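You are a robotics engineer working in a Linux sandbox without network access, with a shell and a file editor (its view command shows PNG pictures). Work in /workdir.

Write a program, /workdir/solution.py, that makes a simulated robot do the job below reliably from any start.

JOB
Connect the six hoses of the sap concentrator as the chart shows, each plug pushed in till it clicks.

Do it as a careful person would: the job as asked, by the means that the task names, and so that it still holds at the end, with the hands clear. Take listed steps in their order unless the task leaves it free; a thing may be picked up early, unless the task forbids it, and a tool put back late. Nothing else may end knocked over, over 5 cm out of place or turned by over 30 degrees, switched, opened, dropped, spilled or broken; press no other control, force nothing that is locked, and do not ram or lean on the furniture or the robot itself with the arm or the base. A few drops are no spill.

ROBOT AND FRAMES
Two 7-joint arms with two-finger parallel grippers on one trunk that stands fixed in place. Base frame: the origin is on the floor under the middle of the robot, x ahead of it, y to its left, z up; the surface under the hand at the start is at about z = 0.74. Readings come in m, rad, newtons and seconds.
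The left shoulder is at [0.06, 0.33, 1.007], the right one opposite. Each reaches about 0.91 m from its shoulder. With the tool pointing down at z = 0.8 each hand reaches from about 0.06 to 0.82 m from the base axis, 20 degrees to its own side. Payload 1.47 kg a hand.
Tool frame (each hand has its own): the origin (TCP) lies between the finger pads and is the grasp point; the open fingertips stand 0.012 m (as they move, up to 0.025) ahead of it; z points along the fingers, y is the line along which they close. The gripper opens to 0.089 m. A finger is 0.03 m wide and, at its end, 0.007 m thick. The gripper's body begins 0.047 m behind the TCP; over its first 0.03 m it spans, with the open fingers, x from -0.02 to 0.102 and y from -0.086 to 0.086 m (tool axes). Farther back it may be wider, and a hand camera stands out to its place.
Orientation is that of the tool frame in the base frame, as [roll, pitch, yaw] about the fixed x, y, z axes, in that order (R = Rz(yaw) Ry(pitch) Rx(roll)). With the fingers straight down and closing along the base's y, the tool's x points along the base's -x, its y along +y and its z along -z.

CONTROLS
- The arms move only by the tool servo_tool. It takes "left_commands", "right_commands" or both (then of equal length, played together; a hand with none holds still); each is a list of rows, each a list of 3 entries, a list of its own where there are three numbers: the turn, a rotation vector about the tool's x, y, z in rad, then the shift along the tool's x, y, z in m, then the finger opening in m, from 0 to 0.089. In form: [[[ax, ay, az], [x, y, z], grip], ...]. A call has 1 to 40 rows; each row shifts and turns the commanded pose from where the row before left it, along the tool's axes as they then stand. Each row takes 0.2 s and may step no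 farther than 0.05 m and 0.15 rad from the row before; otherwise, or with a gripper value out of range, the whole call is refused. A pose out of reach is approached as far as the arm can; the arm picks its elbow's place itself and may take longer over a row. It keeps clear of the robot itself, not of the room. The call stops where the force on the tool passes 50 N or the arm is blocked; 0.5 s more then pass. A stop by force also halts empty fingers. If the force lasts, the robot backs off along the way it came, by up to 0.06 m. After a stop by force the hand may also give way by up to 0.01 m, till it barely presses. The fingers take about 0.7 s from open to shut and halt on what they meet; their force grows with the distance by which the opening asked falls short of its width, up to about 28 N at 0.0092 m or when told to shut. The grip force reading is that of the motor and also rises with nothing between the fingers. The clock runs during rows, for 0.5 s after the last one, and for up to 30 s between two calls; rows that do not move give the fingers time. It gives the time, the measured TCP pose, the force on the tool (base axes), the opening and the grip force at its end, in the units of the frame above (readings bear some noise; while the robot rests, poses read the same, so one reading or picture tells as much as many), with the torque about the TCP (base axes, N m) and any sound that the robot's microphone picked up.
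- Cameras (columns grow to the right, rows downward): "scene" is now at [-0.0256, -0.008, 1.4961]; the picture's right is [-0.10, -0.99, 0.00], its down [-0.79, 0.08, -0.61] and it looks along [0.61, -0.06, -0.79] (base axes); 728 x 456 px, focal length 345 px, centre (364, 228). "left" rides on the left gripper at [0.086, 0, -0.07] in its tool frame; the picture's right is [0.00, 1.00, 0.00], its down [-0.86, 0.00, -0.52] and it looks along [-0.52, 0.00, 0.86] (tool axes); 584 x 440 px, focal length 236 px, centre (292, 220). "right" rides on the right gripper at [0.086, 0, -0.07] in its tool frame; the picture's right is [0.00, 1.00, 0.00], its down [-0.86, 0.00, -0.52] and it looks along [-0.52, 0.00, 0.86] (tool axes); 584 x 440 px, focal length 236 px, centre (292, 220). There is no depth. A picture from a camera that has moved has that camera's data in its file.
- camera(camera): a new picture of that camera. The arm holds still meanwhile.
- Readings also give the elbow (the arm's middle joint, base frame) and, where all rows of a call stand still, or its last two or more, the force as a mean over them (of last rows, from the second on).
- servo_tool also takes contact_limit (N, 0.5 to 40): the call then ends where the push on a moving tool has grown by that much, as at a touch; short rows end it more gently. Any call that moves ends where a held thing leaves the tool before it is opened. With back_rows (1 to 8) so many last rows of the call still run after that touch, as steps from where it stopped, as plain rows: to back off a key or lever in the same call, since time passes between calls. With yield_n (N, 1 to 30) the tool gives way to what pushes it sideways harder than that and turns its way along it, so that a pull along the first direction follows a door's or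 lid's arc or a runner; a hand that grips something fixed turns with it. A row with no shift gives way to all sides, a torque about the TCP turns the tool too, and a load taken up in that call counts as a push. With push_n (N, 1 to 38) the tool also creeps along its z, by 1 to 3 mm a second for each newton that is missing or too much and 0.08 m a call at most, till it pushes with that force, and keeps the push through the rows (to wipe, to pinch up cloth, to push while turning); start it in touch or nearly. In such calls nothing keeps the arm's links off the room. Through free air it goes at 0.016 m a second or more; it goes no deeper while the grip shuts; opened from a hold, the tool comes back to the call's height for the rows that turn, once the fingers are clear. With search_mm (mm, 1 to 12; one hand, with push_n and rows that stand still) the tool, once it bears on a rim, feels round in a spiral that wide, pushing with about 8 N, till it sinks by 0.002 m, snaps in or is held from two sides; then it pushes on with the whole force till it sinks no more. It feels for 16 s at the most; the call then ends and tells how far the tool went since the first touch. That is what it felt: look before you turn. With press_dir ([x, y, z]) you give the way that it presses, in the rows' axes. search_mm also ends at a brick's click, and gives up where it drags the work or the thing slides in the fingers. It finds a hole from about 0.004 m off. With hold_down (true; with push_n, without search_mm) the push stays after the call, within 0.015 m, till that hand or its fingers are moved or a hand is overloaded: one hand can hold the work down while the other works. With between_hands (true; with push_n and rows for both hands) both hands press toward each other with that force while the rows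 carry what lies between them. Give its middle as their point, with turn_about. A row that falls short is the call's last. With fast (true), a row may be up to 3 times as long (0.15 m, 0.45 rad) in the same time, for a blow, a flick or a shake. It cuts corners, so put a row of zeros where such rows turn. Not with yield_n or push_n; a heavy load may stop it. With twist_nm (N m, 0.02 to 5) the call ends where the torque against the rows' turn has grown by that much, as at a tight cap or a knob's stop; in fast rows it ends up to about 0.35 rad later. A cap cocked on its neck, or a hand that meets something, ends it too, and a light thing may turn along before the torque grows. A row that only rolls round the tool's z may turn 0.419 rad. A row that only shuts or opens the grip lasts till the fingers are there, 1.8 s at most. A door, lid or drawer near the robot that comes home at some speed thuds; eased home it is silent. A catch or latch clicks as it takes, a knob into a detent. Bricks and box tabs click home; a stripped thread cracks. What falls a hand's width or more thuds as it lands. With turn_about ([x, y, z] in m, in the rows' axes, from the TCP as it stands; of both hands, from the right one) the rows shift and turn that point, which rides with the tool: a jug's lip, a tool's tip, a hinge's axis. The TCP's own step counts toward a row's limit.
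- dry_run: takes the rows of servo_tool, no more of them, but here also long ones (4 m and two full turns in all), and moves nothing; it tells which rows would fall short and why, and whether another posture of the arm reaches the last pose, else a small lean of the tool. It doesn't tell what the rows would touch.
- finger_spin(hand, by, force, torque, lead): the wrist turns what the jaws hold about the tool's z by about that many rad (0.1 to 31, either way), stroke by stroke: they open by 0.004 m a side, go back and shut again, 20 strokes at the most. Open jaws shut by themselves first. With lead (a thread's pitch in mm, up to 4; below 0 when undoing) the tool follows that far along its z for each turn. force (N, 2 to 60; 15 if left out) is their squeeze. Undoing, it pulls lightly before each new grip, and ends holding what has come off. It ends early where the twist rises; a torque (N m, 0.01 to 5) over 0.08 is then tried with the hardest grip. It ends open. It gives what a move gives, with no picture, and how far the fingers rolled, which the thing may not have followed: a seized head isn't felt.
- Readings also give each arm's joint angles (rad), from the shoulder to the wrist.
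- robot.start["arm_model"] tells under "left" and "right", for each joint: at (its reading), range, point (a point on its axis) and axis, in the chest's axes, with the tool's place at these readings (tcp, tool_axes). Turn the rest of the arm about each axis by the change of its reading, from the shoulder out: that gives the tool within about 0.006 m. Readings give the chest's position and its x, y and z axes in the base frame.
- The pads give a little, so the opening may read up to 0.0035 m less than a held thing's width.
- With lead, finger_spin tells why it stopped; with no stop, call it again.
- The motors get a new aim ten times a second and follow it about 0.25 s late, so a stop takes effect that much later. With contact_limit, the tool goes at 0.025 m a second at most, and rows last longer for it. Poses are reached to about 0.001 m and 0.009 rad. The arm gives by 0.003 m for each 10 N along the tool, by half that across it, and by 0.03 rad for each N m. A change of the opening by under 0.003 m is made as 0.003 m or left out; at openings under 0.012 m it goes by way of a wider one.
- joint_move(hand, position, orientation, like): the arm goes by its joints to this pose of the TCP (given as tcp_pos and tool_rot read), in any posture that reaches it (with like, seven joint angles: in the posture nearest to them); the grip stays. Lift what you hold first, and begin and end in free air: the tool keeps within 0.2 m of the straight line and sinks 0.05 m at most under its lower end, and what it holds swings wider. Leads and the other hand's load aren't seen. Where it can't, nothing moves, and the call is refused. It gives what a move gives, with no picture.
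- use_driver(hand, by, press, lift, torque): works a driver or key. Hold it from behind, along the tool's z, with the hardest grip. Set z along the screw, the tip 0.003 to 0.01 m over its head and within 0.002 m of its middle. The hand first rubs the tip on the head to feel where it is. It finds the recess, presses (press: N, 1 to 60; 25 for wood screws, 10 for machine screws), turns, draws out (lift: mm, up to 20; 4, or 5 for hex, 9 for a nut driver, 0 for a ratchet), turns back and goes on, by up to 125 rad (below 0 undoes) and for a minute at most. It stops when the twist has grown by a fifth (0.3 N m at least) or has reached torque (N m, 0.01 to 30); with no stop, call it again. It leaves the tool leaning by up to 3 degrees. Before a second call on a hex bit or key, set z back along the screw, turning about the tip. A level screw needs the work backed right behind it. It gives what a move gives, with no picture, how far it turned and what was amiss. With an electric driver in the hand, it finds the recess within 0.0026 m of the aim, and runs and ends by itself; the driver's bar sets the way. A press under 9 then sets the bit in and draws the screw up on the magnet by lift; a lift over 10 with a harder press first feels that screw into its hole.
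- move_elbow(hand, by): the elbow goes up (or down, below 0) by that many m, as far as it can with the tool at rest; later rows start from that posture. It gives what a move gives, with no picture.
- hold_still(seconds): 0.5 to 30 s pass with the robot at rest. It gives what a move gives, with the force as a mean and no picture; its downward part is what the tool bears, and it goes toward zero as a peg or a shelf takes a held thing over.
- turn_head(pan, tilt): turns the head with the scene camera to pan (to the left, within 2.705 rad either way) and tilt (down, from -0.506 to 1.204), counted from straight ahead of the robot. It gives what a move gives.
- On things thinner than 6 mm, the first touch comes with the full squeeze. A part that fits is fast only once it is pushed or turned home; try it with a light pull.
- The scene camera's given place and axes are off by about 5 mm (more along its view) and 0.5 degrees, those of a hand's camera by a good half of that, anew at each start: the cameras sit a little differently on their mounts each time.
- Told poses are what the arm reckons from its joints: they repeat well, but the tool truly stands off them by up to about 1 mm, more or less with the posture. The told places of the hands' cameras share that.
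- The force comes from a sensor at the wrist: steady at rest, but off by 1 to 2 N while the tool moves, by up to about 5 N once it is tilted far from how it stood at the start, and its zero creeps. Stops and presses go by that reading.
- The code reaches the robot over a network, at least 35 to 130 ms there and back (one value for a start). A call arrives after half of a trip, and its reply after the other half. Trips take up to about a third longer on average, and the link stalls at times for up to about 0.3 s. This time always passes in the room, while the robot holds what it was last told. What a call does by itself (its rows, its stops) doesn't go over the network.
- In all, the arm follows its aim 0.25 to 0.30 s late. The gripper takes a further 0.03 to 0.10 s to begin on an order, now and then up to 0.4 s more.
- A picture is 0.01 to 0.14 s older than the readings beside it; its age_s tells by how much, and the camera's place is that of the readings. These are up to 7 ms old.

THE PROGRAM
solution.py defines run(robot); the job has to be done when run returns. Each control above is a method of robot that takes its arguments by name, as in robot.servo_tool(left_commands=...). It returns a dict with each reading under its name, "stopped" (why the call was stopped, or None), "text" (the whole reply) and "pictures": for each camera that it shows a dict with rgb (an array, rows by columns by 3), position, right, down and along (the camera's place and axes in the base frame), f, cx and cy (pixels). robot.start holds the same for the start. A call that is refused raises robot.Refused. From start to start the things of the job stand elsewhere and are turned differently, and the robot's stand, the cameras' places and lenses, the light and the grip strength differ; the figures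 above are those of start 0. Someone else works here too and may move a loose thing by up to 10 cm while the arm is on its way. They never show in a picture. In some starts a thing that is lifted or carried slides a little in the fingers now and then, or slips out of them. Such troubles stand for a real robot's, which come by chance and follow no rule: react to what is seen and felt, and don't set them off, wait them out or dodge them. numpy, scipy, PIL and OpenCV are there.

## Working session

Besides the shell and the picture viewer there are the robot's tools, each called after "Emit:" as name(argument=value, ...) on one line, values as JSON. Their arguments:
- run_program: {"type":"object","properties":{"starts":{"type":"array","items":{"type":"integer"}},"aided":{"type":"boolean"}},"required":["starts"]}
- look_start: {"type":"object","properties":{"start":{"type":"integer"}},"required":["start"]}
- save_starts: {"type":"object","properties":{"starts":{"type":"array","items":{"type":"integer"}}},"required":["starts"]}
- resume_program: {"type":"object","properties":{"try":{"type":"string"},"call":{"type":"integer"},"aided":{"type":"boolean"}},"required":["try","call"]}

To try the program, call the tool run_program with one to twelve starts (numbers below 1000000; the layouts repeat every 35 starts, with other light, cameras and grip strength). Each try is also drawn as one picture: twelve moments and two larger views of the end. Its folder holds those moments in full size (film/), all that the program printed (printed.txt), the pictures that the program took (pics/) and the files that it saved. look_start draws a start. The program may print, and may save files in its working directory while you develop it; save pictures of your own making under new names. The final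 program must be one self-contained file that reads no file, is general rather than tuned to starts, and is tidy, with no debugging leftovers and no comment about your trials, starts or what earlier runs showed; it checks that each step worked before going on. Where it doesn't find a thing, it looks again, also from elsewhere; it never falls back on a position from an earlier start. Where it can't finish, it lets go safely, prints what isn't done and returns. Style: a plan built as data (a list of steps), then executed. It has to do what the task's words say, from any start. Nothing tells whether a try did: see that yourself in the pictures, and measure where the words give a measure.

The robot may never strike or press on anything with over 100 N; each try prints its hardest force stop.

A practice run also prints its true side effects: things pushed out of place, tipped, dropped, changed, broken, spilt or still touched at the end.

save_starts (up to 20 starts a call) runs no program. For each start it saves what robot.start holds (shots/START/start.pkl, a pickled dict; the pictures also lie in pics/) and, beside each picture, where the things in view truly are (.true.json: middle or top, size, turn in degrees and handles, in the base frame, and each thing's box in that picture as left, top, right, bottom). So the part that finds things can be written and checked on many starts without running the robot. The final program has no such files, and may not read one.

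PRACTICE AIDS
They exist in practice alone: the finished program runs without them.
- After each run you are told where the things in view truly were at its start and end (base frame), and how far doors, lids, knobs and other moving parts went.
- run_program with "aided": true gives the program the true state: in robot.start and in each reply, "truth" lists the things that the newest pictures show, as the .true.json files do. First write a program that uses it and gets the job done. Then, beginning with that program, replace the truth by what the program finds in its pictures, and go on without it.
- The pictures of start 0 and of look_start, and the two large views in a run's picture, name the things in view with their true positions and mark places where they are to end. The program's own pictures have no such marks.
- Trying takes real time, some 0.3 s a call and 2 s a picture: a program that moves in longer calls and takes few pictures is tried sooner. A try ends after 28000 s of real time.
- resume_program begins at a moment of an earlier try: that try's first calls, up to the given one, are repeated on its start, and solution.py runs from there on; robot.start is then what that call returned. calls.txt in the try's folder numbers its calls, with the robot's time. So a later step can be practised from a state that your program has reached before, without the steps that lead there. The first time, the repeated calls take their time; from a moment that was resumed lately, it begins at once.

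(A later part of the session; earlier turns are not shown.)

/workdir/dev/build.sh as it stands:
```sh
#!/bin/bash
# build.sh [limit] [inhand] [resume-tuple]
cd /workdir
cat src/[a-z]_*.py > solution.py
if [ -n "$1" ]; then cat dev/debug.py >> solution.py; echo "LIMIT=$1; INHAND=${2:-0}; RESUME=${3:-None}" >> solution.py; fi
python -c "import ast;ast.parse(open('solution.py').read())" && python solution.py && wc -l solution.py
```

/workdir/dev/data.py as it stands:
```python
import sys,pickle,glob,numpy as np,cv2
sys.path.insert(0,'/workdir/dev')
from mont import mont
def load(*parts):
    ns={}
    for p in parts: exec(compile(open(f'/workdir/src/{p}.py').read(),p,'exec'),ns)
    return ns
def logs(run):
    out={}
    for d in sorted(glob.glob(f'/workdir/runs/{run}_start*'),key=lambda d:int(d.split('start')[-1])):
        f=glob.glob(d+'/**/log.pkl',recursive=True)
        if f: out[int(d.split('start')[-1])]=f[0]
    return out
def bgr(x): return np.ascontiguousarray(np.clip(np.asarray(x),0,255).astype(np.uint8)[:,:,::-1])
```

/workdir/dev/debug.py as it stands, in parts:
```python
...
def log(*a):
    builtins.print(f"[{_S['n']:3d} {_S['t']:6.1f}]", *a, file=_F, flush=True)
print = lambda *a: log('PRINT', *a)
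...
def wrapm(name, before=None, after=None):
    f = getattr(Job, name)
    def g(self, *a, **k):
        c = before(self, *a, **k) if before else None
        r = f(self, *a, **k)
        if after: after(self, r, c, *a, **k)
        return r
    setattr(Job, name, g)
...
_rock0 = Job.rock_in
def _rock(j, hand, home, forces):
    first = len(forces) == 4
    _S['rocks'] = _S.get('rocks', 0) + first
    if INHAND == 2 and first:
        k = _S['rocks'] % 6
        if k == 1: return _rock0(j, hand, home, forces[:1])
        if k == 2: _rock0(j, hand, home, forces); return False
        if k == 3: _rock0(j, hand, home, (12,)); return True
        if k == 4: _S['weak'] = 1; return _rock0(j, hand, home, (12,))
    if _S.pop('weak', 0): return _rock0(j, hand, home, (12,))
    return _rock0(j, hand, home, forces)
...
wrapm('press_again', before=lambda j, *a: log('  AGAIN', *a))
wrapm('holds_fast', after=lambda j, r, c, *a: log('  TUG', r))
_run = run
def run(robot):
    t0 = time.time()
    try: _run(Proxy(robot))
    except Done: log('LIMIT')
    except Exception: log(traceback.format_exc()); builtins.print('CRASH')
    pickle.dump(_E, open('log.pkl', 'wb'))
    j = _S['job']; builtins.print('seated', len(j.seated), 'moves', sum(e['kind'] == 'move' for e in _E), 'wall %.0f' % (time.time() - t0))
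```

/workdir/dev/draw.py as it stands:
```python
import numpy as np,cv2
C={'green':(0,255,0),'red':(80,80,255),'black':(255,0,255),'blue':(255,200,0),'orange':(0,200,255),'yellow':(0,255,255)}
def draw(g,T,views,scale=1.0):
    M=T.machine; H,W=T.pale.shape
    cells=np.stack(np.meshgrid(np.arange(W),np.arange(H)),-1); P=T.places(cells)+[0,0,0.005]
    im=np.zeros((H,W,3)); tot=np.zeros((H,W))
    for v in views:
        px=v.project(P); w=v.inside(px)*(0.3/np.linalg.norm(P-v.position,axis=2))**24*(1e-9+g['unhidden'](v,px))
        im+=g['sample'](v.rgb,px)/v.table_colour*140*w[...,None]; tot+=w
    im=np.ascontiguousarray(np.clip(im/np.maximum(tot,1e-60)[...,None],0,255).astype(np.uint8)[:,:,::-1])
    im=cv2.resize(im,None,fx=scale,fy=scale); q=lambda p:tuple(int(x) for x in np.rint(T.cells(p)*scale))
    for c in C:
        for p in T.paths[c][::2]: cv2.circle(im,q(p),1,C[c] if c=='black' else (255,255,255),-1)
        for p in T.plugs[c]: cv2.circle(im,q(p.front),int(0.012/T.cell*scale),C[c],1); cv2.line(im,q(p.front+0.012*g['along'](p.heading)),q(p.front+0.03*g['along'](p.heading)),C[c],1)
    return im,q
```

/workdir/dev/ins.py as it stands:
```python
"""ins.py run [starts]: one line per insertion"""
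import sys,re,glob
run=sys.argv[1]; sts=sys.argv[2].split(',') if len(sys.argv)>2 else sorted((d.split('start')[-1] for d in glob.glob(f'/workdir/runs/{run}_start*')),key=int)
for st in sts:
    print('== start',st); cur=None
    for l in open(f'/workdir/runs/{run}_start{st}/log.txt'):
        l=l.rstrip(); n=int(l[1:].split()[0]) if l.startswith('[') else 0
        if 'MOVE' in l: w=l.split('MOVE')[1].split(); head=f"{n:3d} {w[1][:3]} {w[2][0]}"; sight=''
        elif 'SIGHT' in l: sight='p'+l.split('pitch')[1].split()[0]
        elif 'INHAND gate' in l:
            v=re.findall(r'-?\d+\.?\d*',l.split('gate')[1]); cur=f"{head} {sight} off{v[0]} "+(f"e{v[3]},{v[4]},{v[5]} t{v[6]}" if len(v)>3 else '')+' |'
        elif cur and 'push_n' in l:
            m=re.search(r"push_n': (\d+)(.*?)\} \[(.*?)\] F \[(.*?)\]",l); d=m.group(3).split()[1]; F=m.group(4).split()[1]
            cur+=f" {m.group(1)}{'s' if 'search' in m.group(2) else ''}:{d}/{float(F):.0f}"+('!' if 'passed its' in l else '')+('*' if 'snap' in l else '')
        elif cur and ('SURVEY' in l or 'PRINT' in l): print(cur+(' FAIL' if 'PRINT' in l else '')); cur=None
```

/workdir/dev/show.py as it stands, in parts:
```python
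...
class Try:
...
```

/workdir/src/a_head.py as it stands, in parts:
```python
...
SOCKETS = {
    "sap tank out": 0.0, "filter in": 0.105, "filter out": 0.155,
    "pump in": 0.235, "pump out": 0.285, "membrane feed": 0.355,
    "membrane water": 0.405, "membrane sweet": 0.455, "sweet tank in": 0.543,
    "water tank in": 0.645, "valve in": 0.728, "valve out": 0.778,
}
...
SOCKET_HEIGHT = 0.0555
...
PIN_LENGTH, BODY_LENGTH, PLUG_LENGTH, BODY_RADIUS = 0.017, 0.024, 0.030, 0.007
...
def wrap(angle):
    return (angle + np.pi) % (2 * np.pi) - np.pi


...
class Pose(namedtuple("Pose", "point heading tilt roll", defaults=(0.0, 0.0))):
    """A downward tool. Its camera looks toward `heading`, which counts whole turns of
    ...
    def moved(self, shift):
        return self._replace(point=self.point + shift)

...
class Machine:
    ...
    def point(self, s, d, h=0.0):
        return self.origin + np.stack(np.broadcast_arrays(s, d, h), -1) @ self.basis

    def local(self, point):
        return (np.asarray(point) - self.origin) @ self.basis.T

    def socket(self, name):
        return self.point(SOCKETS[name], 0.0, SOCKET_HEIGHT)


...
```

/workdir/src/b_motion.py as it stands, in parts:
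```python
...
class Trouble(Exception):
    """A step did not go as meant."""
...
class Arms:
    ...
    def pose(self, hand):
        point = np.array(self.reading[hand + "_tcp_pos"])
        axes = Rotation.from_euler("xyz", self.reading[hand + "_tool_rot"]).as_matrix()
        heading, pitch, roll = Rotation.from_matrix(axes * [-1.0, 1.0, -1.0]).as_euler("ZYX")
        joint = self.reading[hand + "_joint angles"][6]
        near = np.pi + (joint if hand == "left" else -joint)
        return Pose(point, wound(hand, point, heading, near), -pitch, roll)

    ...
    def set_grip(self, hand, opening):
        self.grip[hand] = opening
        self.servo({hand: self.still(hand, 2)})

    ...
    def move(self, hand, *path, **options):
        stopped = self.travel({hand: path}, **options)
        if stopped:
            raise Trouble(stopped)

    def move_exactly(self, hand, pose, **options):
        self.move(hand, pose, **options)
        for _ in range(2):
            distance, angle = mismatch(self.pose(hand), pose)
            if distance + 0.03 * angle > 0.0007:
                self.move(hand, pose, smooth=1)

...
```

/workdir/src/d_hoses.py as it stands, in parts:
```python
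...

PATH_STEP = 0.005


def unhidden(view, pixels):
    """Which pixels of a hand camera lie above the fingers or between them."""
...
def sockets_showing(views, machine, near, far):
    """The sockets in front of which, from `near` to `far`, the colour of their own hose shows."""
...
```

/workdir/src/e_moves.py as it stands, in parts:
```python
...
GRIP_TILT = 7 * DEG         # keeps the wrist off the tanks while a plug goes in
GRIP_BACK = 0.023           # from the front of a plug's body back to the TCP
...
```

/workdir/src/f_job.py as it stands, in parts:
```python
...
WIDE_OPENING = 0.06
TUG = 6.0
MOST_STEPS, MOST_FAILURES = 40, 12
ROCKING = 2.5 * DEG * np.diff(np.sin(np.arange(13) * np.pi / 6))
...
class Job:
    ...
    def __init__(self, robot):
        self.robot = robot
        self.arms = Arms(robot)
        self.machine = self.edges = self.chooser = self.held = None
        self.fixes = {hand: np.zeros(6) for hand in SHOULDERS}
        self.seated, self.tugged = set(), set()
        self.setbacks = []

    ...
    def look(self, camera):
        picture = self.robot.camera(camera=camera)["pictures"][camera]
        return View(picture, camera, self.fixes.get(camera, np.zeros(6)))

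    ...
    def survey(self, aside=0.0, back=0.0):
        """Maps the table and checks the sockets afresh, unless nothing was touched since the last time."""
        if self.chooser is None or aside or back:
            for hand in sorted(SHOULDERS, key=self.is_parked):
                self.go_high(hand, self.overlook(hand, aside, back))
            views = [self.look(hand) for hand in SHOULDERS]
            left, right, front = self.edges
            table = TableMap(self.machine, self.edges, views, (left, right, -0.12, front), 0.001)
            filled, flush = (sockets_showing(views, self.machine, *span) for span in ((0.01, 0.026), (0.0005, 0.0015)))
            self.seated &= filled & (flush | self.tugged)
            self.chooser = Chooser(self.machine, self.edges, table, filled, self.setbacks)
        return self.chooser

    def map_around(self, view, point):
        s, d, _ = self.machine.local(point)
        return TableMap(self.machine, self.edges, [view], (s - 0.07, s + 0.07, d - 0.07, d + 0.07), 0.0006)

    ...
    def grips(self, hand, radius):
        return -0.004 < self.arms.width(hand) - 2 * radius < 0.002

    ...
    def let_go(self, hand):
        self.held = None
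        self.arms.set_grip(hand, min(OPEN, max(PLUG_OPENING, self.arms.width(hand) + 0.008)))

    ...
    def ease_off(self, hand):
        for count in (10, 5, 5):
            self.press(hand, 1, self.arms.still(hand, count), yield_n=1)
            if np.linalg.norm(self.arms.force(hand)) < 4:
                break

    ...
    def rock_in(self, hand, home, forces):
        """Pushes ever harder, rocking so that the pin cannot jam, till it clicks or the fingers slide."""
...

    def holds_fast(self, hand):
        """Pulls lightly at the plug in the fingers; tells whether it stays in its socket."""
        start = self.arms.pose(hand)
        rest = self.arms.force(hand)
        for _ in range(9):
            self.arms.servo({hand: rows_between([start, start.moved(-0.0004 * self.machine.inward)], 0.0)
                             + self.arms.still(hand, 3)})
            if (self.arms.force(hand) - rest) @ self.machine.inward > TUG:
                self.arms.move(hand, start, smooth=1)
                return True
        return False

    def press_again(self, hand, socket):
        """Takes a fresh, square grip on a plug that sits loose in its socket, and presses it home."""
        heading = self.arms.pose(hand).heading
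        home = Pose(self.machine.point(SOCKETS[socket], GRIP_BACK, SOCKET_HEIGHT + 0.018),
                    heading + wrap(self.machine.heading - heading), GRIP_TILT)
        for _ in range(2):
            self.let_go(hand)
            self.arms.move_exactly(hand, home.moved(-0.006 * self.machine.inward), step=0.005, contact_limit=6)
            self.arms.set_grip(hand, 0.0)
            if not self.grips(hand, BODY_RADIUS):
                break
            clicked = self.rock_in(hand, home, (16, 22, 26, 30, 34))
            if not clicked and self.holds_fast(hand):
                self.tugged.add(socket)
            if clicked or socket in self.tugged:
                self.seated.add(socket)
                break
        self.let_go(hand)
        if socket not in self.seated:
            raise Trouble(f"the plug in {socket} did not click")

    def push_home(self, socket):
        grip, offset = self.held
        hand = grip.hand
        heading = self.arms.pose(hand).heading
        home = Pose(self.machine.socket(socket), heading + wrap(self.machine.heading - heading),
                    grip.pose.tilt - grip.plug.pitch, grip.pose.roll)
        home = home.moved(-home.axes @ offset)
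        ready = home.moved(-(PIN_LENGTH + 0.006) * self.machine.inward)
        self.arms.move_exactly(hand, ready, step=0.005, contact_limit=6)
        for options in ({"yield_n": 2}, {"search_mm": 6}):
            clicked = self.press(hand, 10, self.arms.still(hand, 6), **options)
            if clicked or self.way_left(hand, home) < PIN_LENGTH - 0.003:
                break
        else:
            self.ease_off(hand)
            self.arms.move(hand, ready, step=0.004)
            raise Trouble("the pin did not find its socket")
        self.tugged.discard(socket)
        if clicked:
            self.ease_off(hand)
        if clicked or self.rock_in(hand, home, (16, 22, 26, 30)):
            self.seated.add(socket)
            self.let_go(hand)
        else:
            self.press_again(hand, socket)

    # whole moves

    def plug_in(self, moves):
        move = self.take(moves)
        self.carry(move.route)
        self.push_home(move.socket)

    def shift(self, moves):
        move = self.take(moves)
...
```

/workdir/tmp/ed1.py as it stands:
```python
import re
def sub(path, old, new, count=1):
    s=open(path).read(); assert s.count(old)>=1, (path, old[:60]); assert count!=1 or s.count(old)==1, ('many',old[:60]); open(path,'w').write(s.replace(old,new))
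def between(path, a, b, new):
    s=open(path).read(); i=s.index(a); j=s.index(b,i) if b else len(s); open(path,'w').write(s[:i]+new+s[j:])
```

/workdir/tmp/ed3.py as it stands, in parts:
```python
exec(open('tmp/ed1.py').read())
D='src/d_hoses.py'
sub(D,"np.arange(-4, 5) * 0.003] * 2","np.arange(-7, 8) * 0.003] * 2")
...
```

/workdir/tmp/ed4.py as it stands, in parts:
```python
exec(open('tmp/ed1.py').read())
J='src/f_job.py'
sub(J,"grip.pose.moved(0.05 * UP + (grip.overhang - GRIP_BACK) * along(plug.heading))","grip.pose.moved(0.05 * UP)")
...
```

```bash
cd /workdir && dev/build.sh 7 2
```

```text
1650 solution.py
```

Emit:
run_program(starts=[18,19], aided=true)

```text
start 18: the program ran to its end; ended at 587 s after 282 calls; force stops 0; side effects: none; picture: runs/025_start18/film.png
truly, at the start (base frame, m): green hose middle [0.515, 0.281, 0.744]; green hose plug middle [0.478, 0.466, 0.747], turned 7.0 degrees; green hose plug middle [0.553, 0.096, 0.747], turned 7.0 degrees; red hose middle [0.465, -0.264, 0.744]; red hose plug middle [0.49, -0.078, 0.747], turned -14.0 degrees; red hose plug middle [0.439, -0.449, 0.747], turned -11.0 degrees; black hose middle [0.41, 0.259, 0.744]; black hose plug middle [0.425, 0.447, 0.747], turned -3.0 degrees; black hose plug middle [0.396, 0.071, 0.747], turned -3.0 degrees; blue hose middle [0.495, -0.191, 0.747]; blue hose plug middle [0.541, -0.009, 0.747], turned -2.0 degrees; blue hose plug middle [0.419, -0.363, 0.747], turned -118.0 degrees; orange hose middle [0.508, 0.191, 0.746]; orange hose plug middle [0.559, 0.373, 0.747], turned -24.0 degrees; orange hose plug middle [0.473, 0.006, 0.747], turned 43.0 degrees; yellow hose middle [0.49, -0.358, 0.744]
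truly, at the end (base frame, m): green hose middle [0.511, 0.28, 0.744]; green hose plug middle [0.478, 0.466, 0.747], turned 9.0 degrees; green hose plug middle [0.553, 0.097, 0.747], turned 13.0 degrees; red hose middle [0.508, 0.151, 0.78]; red hose plug middle [0.601, 0.229, 0.796], turned -30.0 degrees; red hose plug middle [0.595, 0.049, 0.796], turned 75.0 degrees; black hose middle [0.41, 0.259, 0.744]; black hose plug middle [0.425, 0.447, 0.747], turned -3.0 degrees; black hose plug middle [0.396, 0.071, 0.747], turned -3.0 degrees; blue hose middle [0.502, -0.183, 0.781]; blue hose plug middle [0.588, -0.071, 0.796], turned -82.0 degrees; blue hose plug middle [0.573, -0.311, 0.796], turned -109.0 degrees; orange hose middle [0.442, -0.285, 0.763]; orange hose plug middle [0.378, -0.113, 0.747], turned 12.0 degrees; orange hose plug middle [0.566, -0.393, 0.796], turned -119.0 degrees; yellow hose middle [0.492, -0.316, 0.781]
seated 7 moves 7 wall 1754

start 19: the program ran to its end; ended at 502 s after 264 calls; force stops 0; side effects: none; picture: runs/025_start19/film.png
truly, at the start (base frame, m): green hose middle [0.566, 0.274, 0.744]; green hose plug middle [0.584, 0.462, 0.747], turned -4.0 degrees; green hose plug middle [0.546, 0.087, 0.747], turned -5.0 degrees; red hose middle [0.451, -0.297, 0.744]; red hose plug middle [0.495, -0.114, 0.747], turned -12.0 degrees; red hose plug middle [0.407, -0.481, 0.747], turned -12.0 degrees; black hose middle [0.367, 0.227, 0.744]; black hose plug middle [0.377, 0.416, 0.747], turned -2.0 degrees; black hose plug middle [0.357, 0.039, 0.747], turned 2.0 degrees; blue hose middle [0.356, -0.351, 0.744]; blue hose plug middle [0.368, -0.163, 0.747], turned 2.0 degrees; blue hose plug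 middle [0.344, -0.539, 0.747], turned -7.0 degrees; orange hose middle [0.519, 0.127, 0.744]; orange hose plug middle [0.534, 0.315, 0.747], turned 1.0 degrees; orange hose plug middle [0.517, -0.059, 0.747], turned 9.0 degrees; yellow hose middle [0.379, -0.172, 0.746]
truly, at the end (base frame, m): green hose middle [0.542, 0.215, 0.78]; green hose plug middle [0.636, 0.325, 0.796], turned -70.0 degrees; green hose plug middle [0.608, 0.092, 0.796], turned -97.0 degrees; red hose middle [0.522, 0.15, 0.776]; red hose plug middle [0.623, 0.221, 0.796], turned -104.0 degrees; red hose plug middle [0.597, 0.043, 0.796], turned -167.0 degrees; black hose middle [0.518, 0.078, 0.78]; black hose plug middle [0.617, 0.171, 0.796], turned -74.0 degrees; black hose plug middle [0.594, -0.027, 0.796], turned -97.0 degrees; blue hose middle [0.356, -0.351, 0.744]; blue hose plug middle [0.368, -0.163, 0.747], turned -5.0 degrees; blue hose plug middle [0.344, -0.539, 0.747], turned -7.0 degrees; orange hose middle [0.518, 0.128, 0.744]; orange hose plug middle [0.534, 0.315, 0.747], turned -5.0 degrees; orange hose plug middle [0.517, -0.059, 0.747], turned 5.0 degrees; yellow hose middle [0.376, -0.173, 0.746]
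seated 6 moves 7 wall 1410
```

```bash
cd /workdir; python dev/ins.py 025 | cut -c1-260; for s in 18 19; do echo == $s; grep -E "MOVE|PRINT|AGAIN|TUG|SURVEY|Traceback" runs/025_start$s/log.txt | sed 's/  */ /g' | cut -c1-80; done
```

```text
== start 18
 24 blu r p-3.3 off-22.1 e-0.8,0.3,-1.1 t91 | 10:34.9/5 16:28.1/18 1:28.4/3 16:28./15 22:23.9/21* 1:23.8/3 1:23.8/1
 59 blu l p0.0 off-20.8 e-1.,-0.3,-1.2 t91 | 10:35.1/5 16:28./16 22:27.2/22 26:22.5/26* 1:23.2/4 1:23.3/2 16:28.4/15 22:27.8/21 26:26.7/25 30:25./29 34:23./34 1:23./6 1:23.1/2
103 red r p0.0 off-20.7 e-0.5,0.9,-0.8 t90 | 10:35.1/6 12:29.1/12 1:29.5/2
128 red l p0.0 off-20.3 e-1.8,-0.1,-0.9 t90 | 10:35.6/6 12:30.2/13 1:30.4/2 12:28.3/13 1:28.3/2
187 yel r p0.0 off-20.1  | 10:33.5/6 16:26.7/15 22:26./21 26:21.5/26* 1:22.2/4 1:22.4/1
217 yel r p5.0 off-19.  | 10:38.2/7 10s:31.2/8 16:25.3/17 22:20.4/21* 1:21.2/3 1:21.2/1
245 ora r p0.0 off-20.6 e-2.6,-0.5,-0.1 t91 | 10:35.7/5 16:28.9/15 1:29.4/3 16:28.3/16 22:24.7/15* 1:24.4/3
== start 19
 23 gre l p0.0 off-20.2 e-0.1,0.4,-0.1 t90 | 10:34./5 16:27.6/16 1:28./3 16:28.4/17 22:23.9/23* 1:24./3
 57 gre r p0.0 off-21.4 e1.6,1.2,0.2 t90 | 10:34.8/5 16:27.4/14 22:22.5/21* 1:23.4/4 1:23.5/2 16:28.6/17 22:27.6/21 26:26.4/27 30:24.9/30 34:23.2/34 1:22.9/6 1:23./2
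104 red l p0.0 off-20.8 e0.,0.6,-0.3 t90 | 10:34.5/5 12:28.7/11 1:29.4/2
131 red r p0.0 off-20.3 e-0.6,0.8,0. t90 | 10:35./5 12:29./12 1:29.1/3 12:28.6/11 1:28.7/2
187 bla l p0.0 off-20.1 e-0.9,0.5,0.2 t90 | 10:35.1/5 16:27.7/17 22:23./23* 1:23.5/4 1:23.6/2
235 bla r p0.0 off-19.7 e0.1,1.1,-0.9 t90 | 10:34./5 16:26.9/16 22:26.1/21 26:21.9/26* 1:22.3/5 1:22.4/1
== 18
[ 24 44.5] SURVEY 0 gre2/67 red2/67 bla2/67 blu2/67 ora2/67 yel2/67
[ 24 44.5] MOVE plug_in blue right cost 0.55 water tank in over 0.023 [0.691 0.1
[ 46 94.2] AGAIN right water tank in
[ 59 114.9] SURVEY 1 gre2/67 red2/67 bla2/67 blu1/67 ora2/67 yel2/67
[ 59 114.9] MOVE plug_in blue left cost 0.33 membrane water over 0.023 [0.398 0.
[ 82 160.6] AGAIN left membrane water
[ 97 189.9] TUG True
[103 198.0] SURVEY 2 gre2/67 red2/67 bla2/67 blu0/75 ora2/67 yel2/67
[103 198.0] MOVE plug_in red right cost 1.46 pump out over 0.023 [0.776 0.128 0.
[128 254.7] SURVEY 2 pump out gre2/67 red1/67 bla2/67 blu0/75 ora2/67 yel2/67
[128 254.7] MOVE plug_in red left cost 0.34 filter in over 0.023 [0.525 0.228 0.
[148 309.4] AGAIN left filter in
[163 330.8] TUG True
[169 339.2] SURVEY 3 pump out gre2/67 red0/78 bla2/67 blu0/75 ora2/67 yel2/67
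[172 347.2] AGAIN left pump out
[187 371.1] SURVEY 4 gre2/67 red0/77 bla2/67 blu0/75 ora2/67 yel2/67
[187 371.1] MOVE plug_in yellow right cost 1.55 sweet tank in over 0.023 [0.869 
[217 438.1] SURVEY 5 gre2/67 red0/78 bla2/67 blu0/75 ora2/67 yel1/67
[217 438.1] MOVE plug_in yellow right cost 0.44 valve out over 0.023 [0.343 0.28
[245 513.8] SURVEY 6 gre2/67 red0/77 bla2/67 blu0/75 ora2/67 yel0/75
[245 513.8] MOVE plug_in orange right cost 1.16 valve in over 0.023 [0.32 0.124 
[268 564.8] AGAIN right valve in
[282 586.8] SURVEY 7 gre2/67 red0/73 bla2/67 blu0/75 ora1/67 yel0/76
== 19
[ 23 44.4] SURVEY 0 gre2/67 red2/67 bla2/67 blu2/67 ora2/67 yel2/67
[ 23 44.4] MOVE plug_in green left cost 1.40 sap tank out over 0.023 [-0.113 0.0
[ 43 92.3] AGAIN left sap tank out
[ 57 114.1] SURVEY 1 gre1/67 red2/67 bla2/67 blu2/67 ora2/67 yel2/67
[ 57 114.1] MOVE plug_in green right cost 0.86 pump in over 0.023 [0.225 0.161 0
[ 80 154.8] AGAIN right pump in
[ 98 187.4] TUG True
[104 195.7] SURVEY 2 gre0/77 red2/67 bla2/67 blu2/67 ora2/67 yel2/67
[104 195.7] MOVE plug_in red left cost 1.59 filter in over 0.023 [0.469 0.096 0.
[131 250.2] SURVEY 2 filter in gre0/76 red1/67 bla2/67 blu2/67 ora2/67 yel2/67
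[131 250.2] MOVE plug_in red right cost 0.25 pump out over 0.023 [0.373 0.157 0.
[151 289.4] AGAIN right pump out
[162 306.2] TUG True
[168 314.6] SURVEY 3 filter in gre0/76 red0/78 bla2/67 blu2/67 ora2/67 yel2/67
[171 322.5] AGAIN left filter in
[187 349.3] SURVEY 4 gre0/77 red0/78 bla2/67 blu2/67 ora2/67 yel2/67
[187 349.3] MOVE plug_in black left cost 0.96 filter out over 0.023 [-0.043 0.27
[216 409.0] SURVEY 5 gre0/76 red0/76 bla1/67 blu2/67 ora2/67 yel2/67
[216 409.0] MOVE shift black left cost 0.92 None over 0.070 [0.366 0.184 0.025] 
[235 448.8] SURVEY 5 gre0/76 red0/77 bla1/67 blu2/67 ora2/67 yel2/67
[235 448.8] MOVE plug_in black right cost 0.00 membrane feed over 0.023 [0.415 0
[264 501.5] SURVEY 6 gre0/76 red0/77 bla0/63 blu2/67 ora2/67 yel2/67
```

```bash
cd /workdir && p(){ awk -v a=$2 -v b=$3 '{n=substr($0,2,3)+0} n>=a&&n<=b' runs/025_start$1/log.txt | cut -c1-150 | sed 's/  */ /g'; echo; }; p 18 91 98; p 18 149 182; p 19 92 99;  p 19 154 163; python - <<'E'
import sys; sys.path.insert(0,'dev')
from show import *
np.set_printoptions(precision=4,suppress=True)
t=Try('025','18'); print(t.M.local([[0.601, 0.229, 0.796],[0.595, 0.049, 0.796],[0.588, -0.071, 0.796]]))
t=Try('025','19'); print(t.M.local([[0.623, 0.221, 0.796],[0.597, 0.043, 0.796],[0.617, 0.171, 0.796]]))
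E
```

```text
[ 91 181.9] servo l 10 {'push_n': 1} [404.1 23. 73.9] F [ 3. 5.6 -3.7] w 13.6
[ 92 183.5] servo l 5 {'push_n': 1} [404.2 23.1 73.8] F [ 0.6 1.7 -0.3] w 13.6
[ 93 184.9] servo l 4 [404.2 23.1 73.8] F [ 0. 0.4 -0.1] w 13.6
[ 94 186.3] servo l 4 [404.2 23.1 73.7] F [ 0.6 -2.4 -0.1] w 13.6
[ 95 187.7] servo l 4 [404.2 23.1 73.7] F [ 0.6 -2.5 -0.1] w 13.6
[ 96 189.1] servo l 4 [404.2 23.1 73.7] F [ 1.3 -4.5 -0.1] w 13.6
[ 97 189.9] servo l 1 [404.2 23.1 73.7] F [ 1.2 -4.6 -0.1] w 13.6
[ 97 189.9] TUG True
[ 98 191.5] servo l 2 [404.2 23.1 73.7] F [-0.2 -0.2 -0.1] w 21.6

[149 310.6] servo l 2 [104.7 30.6 75.3] F [-0.8 0.3 -0. ] w 22.0
[150 311.8] servo l 3 {'contact_limit': 6} [104.3 29. 74. ] F [-1.1 0.1 0. ] w 22.0
[151 312.6] servo l 1 [105.7 28.7 73. ] F [-0.7 0.1 0.2] w 22.0
[152 313.4] servo l 1 [104.6 28.8 74.2] F [-0.9 0.1 -0.2] w 22.0
[153 314.6] servo l 2 [104.7 29. 74. ] F [-0.8 0.8 0.1] w 14.0
[154 317.6] servo l 12 {'push_n': 12} [104.6 28.3 74.4] F [-1.3 13.4 3. ] w 14.0
[155 320.2] servo l 10 {'push_n': 1} [104.4 28.3 74.5] F [-1. 2.1 -0.7] w 14.0
[156 321.6] servo l 4 [104.4 28.3 74.5] F [-0.9 0.9 0. ] w 14.0
[157 323.0] servo l 4 [104.4 28.3 74.5] F [-0.9 0.5 0. ] w 14.0
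[158 324.4] servo l 4 [104.4 28.3 74.5] F [-0.9 0.5 0. ] w 14.0
[159 325.8] servo l 4 [104.4 28.3 74.4] F [-0.9 -2.2 0.1] w 14.0
[160 327.2] servo l 4 [104.4 28.3 74.4] F [-0.9 -2.4 0.1] w 14.0
[161 328.6] servo l 4 [104.4 28.3 74.4] F [-0.9 -2.5 0.1] w 14.0
[162 330.0] servo l 4 [104.4 28.4 74.4] F [-0.8 -4.9 0.1] w 14.0
[163 330.8] servo l 1 [104.4 28.4 74.4] F [-0.7 -5. 0.2] w 14.0
[163 330.8] TUG True
[164 332.4] servo l 2 [104.4 28.3 74.5] F [-1. 0.2 0.1] w 22.0
[165 334.6] servo l 8 [104.4 43.9 310.2] F [-1.1 -0.2 0.2] w 22.0
[166 336.6] joint l 0 [100.4 164.2 350.2] F [-0.4 -0.2 -0.1] w 22.0
[167 339.2] joint r 0 [661. 165.3 349.6] F [ 0.1 -0. -0.1] w 22.0
[169 339.2] SURVEY 3 pump out gre2/67 red0/78 bla2/67 blu0/75 ora2/67 yel2/67
[170 342.4] joint r 0 [952.3 277.7 310.1] F [ 0. 0.1 -0.1] w 22.0
[171 344.4] joint l 0 [257.9 88. 310.9] F [-0.9 0.4 0.1] w 22.0
[172 347.2] servo l 7 [286.2 32.9 105. ] F [-0.7 0. -0.2] w 22.0
[172 347.2] AGAIN left pump out
[173 348.4] servo l 2 [286.2 32.9 105. ] F [-0.7 0.3 -0.3] w 30.0
[174 350.8] servo l 9 {'contact_limit': 6} [285.7 28.7 73.6] F [-0.7 0.5 0.3] w 30.0
[175 351.6] servo l 1 [284.5 29.7 73.5] F [-0.7 0.2 0. ] w 30.0
[176 352.4] servo l 1 [284.6 28.4 73.6] F [-0.6 0.1 0.1] w 30.0
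[177 353.8] servo l 2 [284.8 28.8 73.1] F [-2.1 1.4 0.2] w 13.6
[178 356.8] servo l 12 {'push_n': 16} [284.5 27.8 73.6] F [-2.4 16. 2.3] w 14.0
[179 359.8] servo l 12 {'push_n': 22} [284.5 23.1 73.9] F [-2.2 23.2 2.3] w 14.0 HEARD snap
[180 362.4] servo l 10 {'push_n': 1} [284.3 23.1 74.1] F [ 1.1 3. -2.4] w 14.0
[181 363.9] servo l 5 {'push_n': 1} [284.4 23.1 74.1] F [0.5 1.5 0.1] w 14.0
[182 365.1] servo l 2 [284.4 23.1 74.1] F [-0.6 0.1 0. ] w 21.6

[ 92 179.7] servo r 4 [235.9 23. 74. ] F [ 0.2 0.5 -0.2] w 14.1
[ 93 181.1] servo r 4 [235.9 23. 74. ] F [ 0.4 0.1 -0.2] w 14.1
[ 94 182.5] servo r 4 [235.9 23. 74. ] F [ 0.5 -0.1 -0.2] w 14.1
[ 95 183.8] servo r 4 [235.9 23.1 73.9] F [-0.6 -2.5 -0.2] w 14.1
[ 96 185.2] servo r 4 [235.9 23.1 73.9] F [-0.6 -2.5 -0.2] w 14.1
[ 97 186.6] servo r 4 [236. 23. 73.8] F [-1.5 -4.2 -0.2] w 14.1
[ 98 187.4] servo r 1 [236.1 23. 74. ] F [-2.1 -4.9 -0.3] w 14.1
[ 98 187.4] TUG True
[ 99 189.0] servo r 2 [236.1 22.9 74. ] F [ 0.6 -0.3 -0.4] w 21.9

[154 292.9] servo r 2 [285.5 29.3 72.9] F [ 0.9 0.3 -0.2] w 14.1
[155 295.9] servo r 12 {'push_n': 12} [285.3 28.6 73.4] F [ 1. 10.7 0.1] w 14.1
[156 298.5] servo r 10 {'push_n': 1} [285.5 28.7 73.3] F [-0.8 2.4 -0.8] w 14.1
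[157 299.8] servo r 4 [285.4 28.7 73.3] F [-0.1 0.7 -0.2] w 14.1
[158 301.2] servo r 4 [285.4 28.7 73.3] F [ 0.3 0.3 -0.2] w 14.1
[159 302.6] servo r 4 [285.5 28.8 73.2] F [-0.5 -2.2 -0.2] w 14.1
[160 304.0] servo r 4 [285.5 28.8 73.2] F [-0.5 -2.2 -0.2] w 14.1
[161 305.5] servo r 4 [285.6 28.8 73.2] F [-1.3 -4.1 -0.2] w 14.1
[162 306.2] servo r 1 [285.6 28.8 73.2] F [-1.3 -4.1 -0.3] w 14.1
[162 306.2] TUG True
[163 307.8] servo r 2 [285.6 28.8 73.1] F [ 0.9 -0.1 -0.2] w 22.8

[[0.1044 0.0128 0.0562]
 [0.2844 0.0069 0.0562]
 [0.4046 0.006  0.0562]]
[[0.1047 0.0071 0.0552]
 [0.2845 0.0117 0.0552]
 [0.155  0.0071 0.0552]]
```

```bash
cd /workdir && cat > tmp/ed5.py <<'E'
exec(open('tmp/ed1.py').read())
J='src/f_job.py'
between(J,"    def holds_fast","    def push_home",'''    def facing(self, hand):
        """The heading toward the machine that is nearest to the hand's own."""
        heading = self.arms.pose(hand).heading
        return heading + wrap(self.machine.heading - heading)

    def sits_flush(self, hand, socket):
        """Looks steeply down at a plug; tells whether all of its pin is inside the socket."""
        self.arms.move(hand, Pose(self.machine.point(SOCKETS[socket], 0.035, 0.24), self.facing(hand)), step=0.03)
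        view = self.look(hand)
        self.map_around(view, self.machine.point(SOCKETS[socket], 0.12))
        return socket in sockets_showing([view], self.machine, *PIN_GAP)

    def press_again(self, hand, socket):
        """Takes a fresh, square grip on a plug that sits loose in its socket, and presses it home."""
        home = Pose(self.machine.point(SOCKETS[socket], GRIP_BACK, SOCKET_HEIGHT + 0.018), self.facing(hand), GRIP_TILT)
        self.arms.move_exactly(hand, home.moved(-0.006 * self.machine.inward), step=0.005, contact_limit=6)
        self.arms.set_grip(hand, 0.0)
        gripped = self.grips(hand, BODY_RADIUS)
        clicked = gripped and self.rock_in(hand, home, (16, 22, 26, 30, 34))
        self.let_go(hand)
        if not clicked:
            if not (gripped and self.sits_flush(hand, socket)):
                raise Trouble(f"the plug in {socket} did not click")
            self.inspected.add(socket)
        self.seated.add(socket)

''')
sub(J,'''        heading = self.arms.pose(hand).heading
        home = Pose(self.machine.socket(socket), heading + wrap(self.machine.heading - heading),
                    grip.pose.tilt - grip.plug.pitch, grip.pose.roll)''','''        home = Pose(self.machine.socket(socket), self.facing(hand), grip.pose.tilt - grip.plug.pitch, grip.pose.roll)''')
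between(J,"        self.tugged.discard(socket)","    # whole moves",'''        if clicked:
            self.ease_off(hand)
        else:
            clicked = self.rock_in(hand, home, (16, 22, 26, 30))
        self.let_go(hand)
        self.inspected.discard(socket)
        if clicked:
            self.seated.add(socket)
        else:
            self.press_again(hand, socket)

''')
sub(J,"self.tugged","self.inspected",3)
sub(J,"TUG = 6.0\n","")
sub(J,"for span in ((0.01, 0.026), (0.0005, 0.0015)))","for span in (PLUG_SPAN, PIN_GAP))")
sub('src/d_hoses.py',"PATH_STEP = 0.005\n","""PATH_STEP = 0.005
# In front of a socket: where any plug in it shows, and where only one that is pushed home does.
PLUG_SPAN, PIN_GAP = (0.01, 0.026), (0.0005, 0.0015)
""")
G='dev/debug.py'
sub(G,"wrapm('holds_fast', after=lambda j, r, c, *a: log('  TUG', r))","wrapm('sits_flush', after=lambda j, r, c, *a: log('  FLUSH', r))")
between(G,"        k = _S['rocks'] % 6","    if _S.pop",'''        k = _S['rocks']
        if k == 2 + _S['seed'] % 5: _rock0(j, hand, home, forces); return False
        if k == 8 + _S['seed'] % 4: _S['weak'] = 1; return _rock0(j, hand, home, (12,))
''')
sub(G,"    t0 = time.time()\n","    t0 = time.time(); _S['seed'] = int(abs(robot.start['left_tcp_pos'][0]) * 1e4)\n")
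E
python tmp/ed5.py && dev/build.sh 30 2
```

```text
1642 solution.py
```

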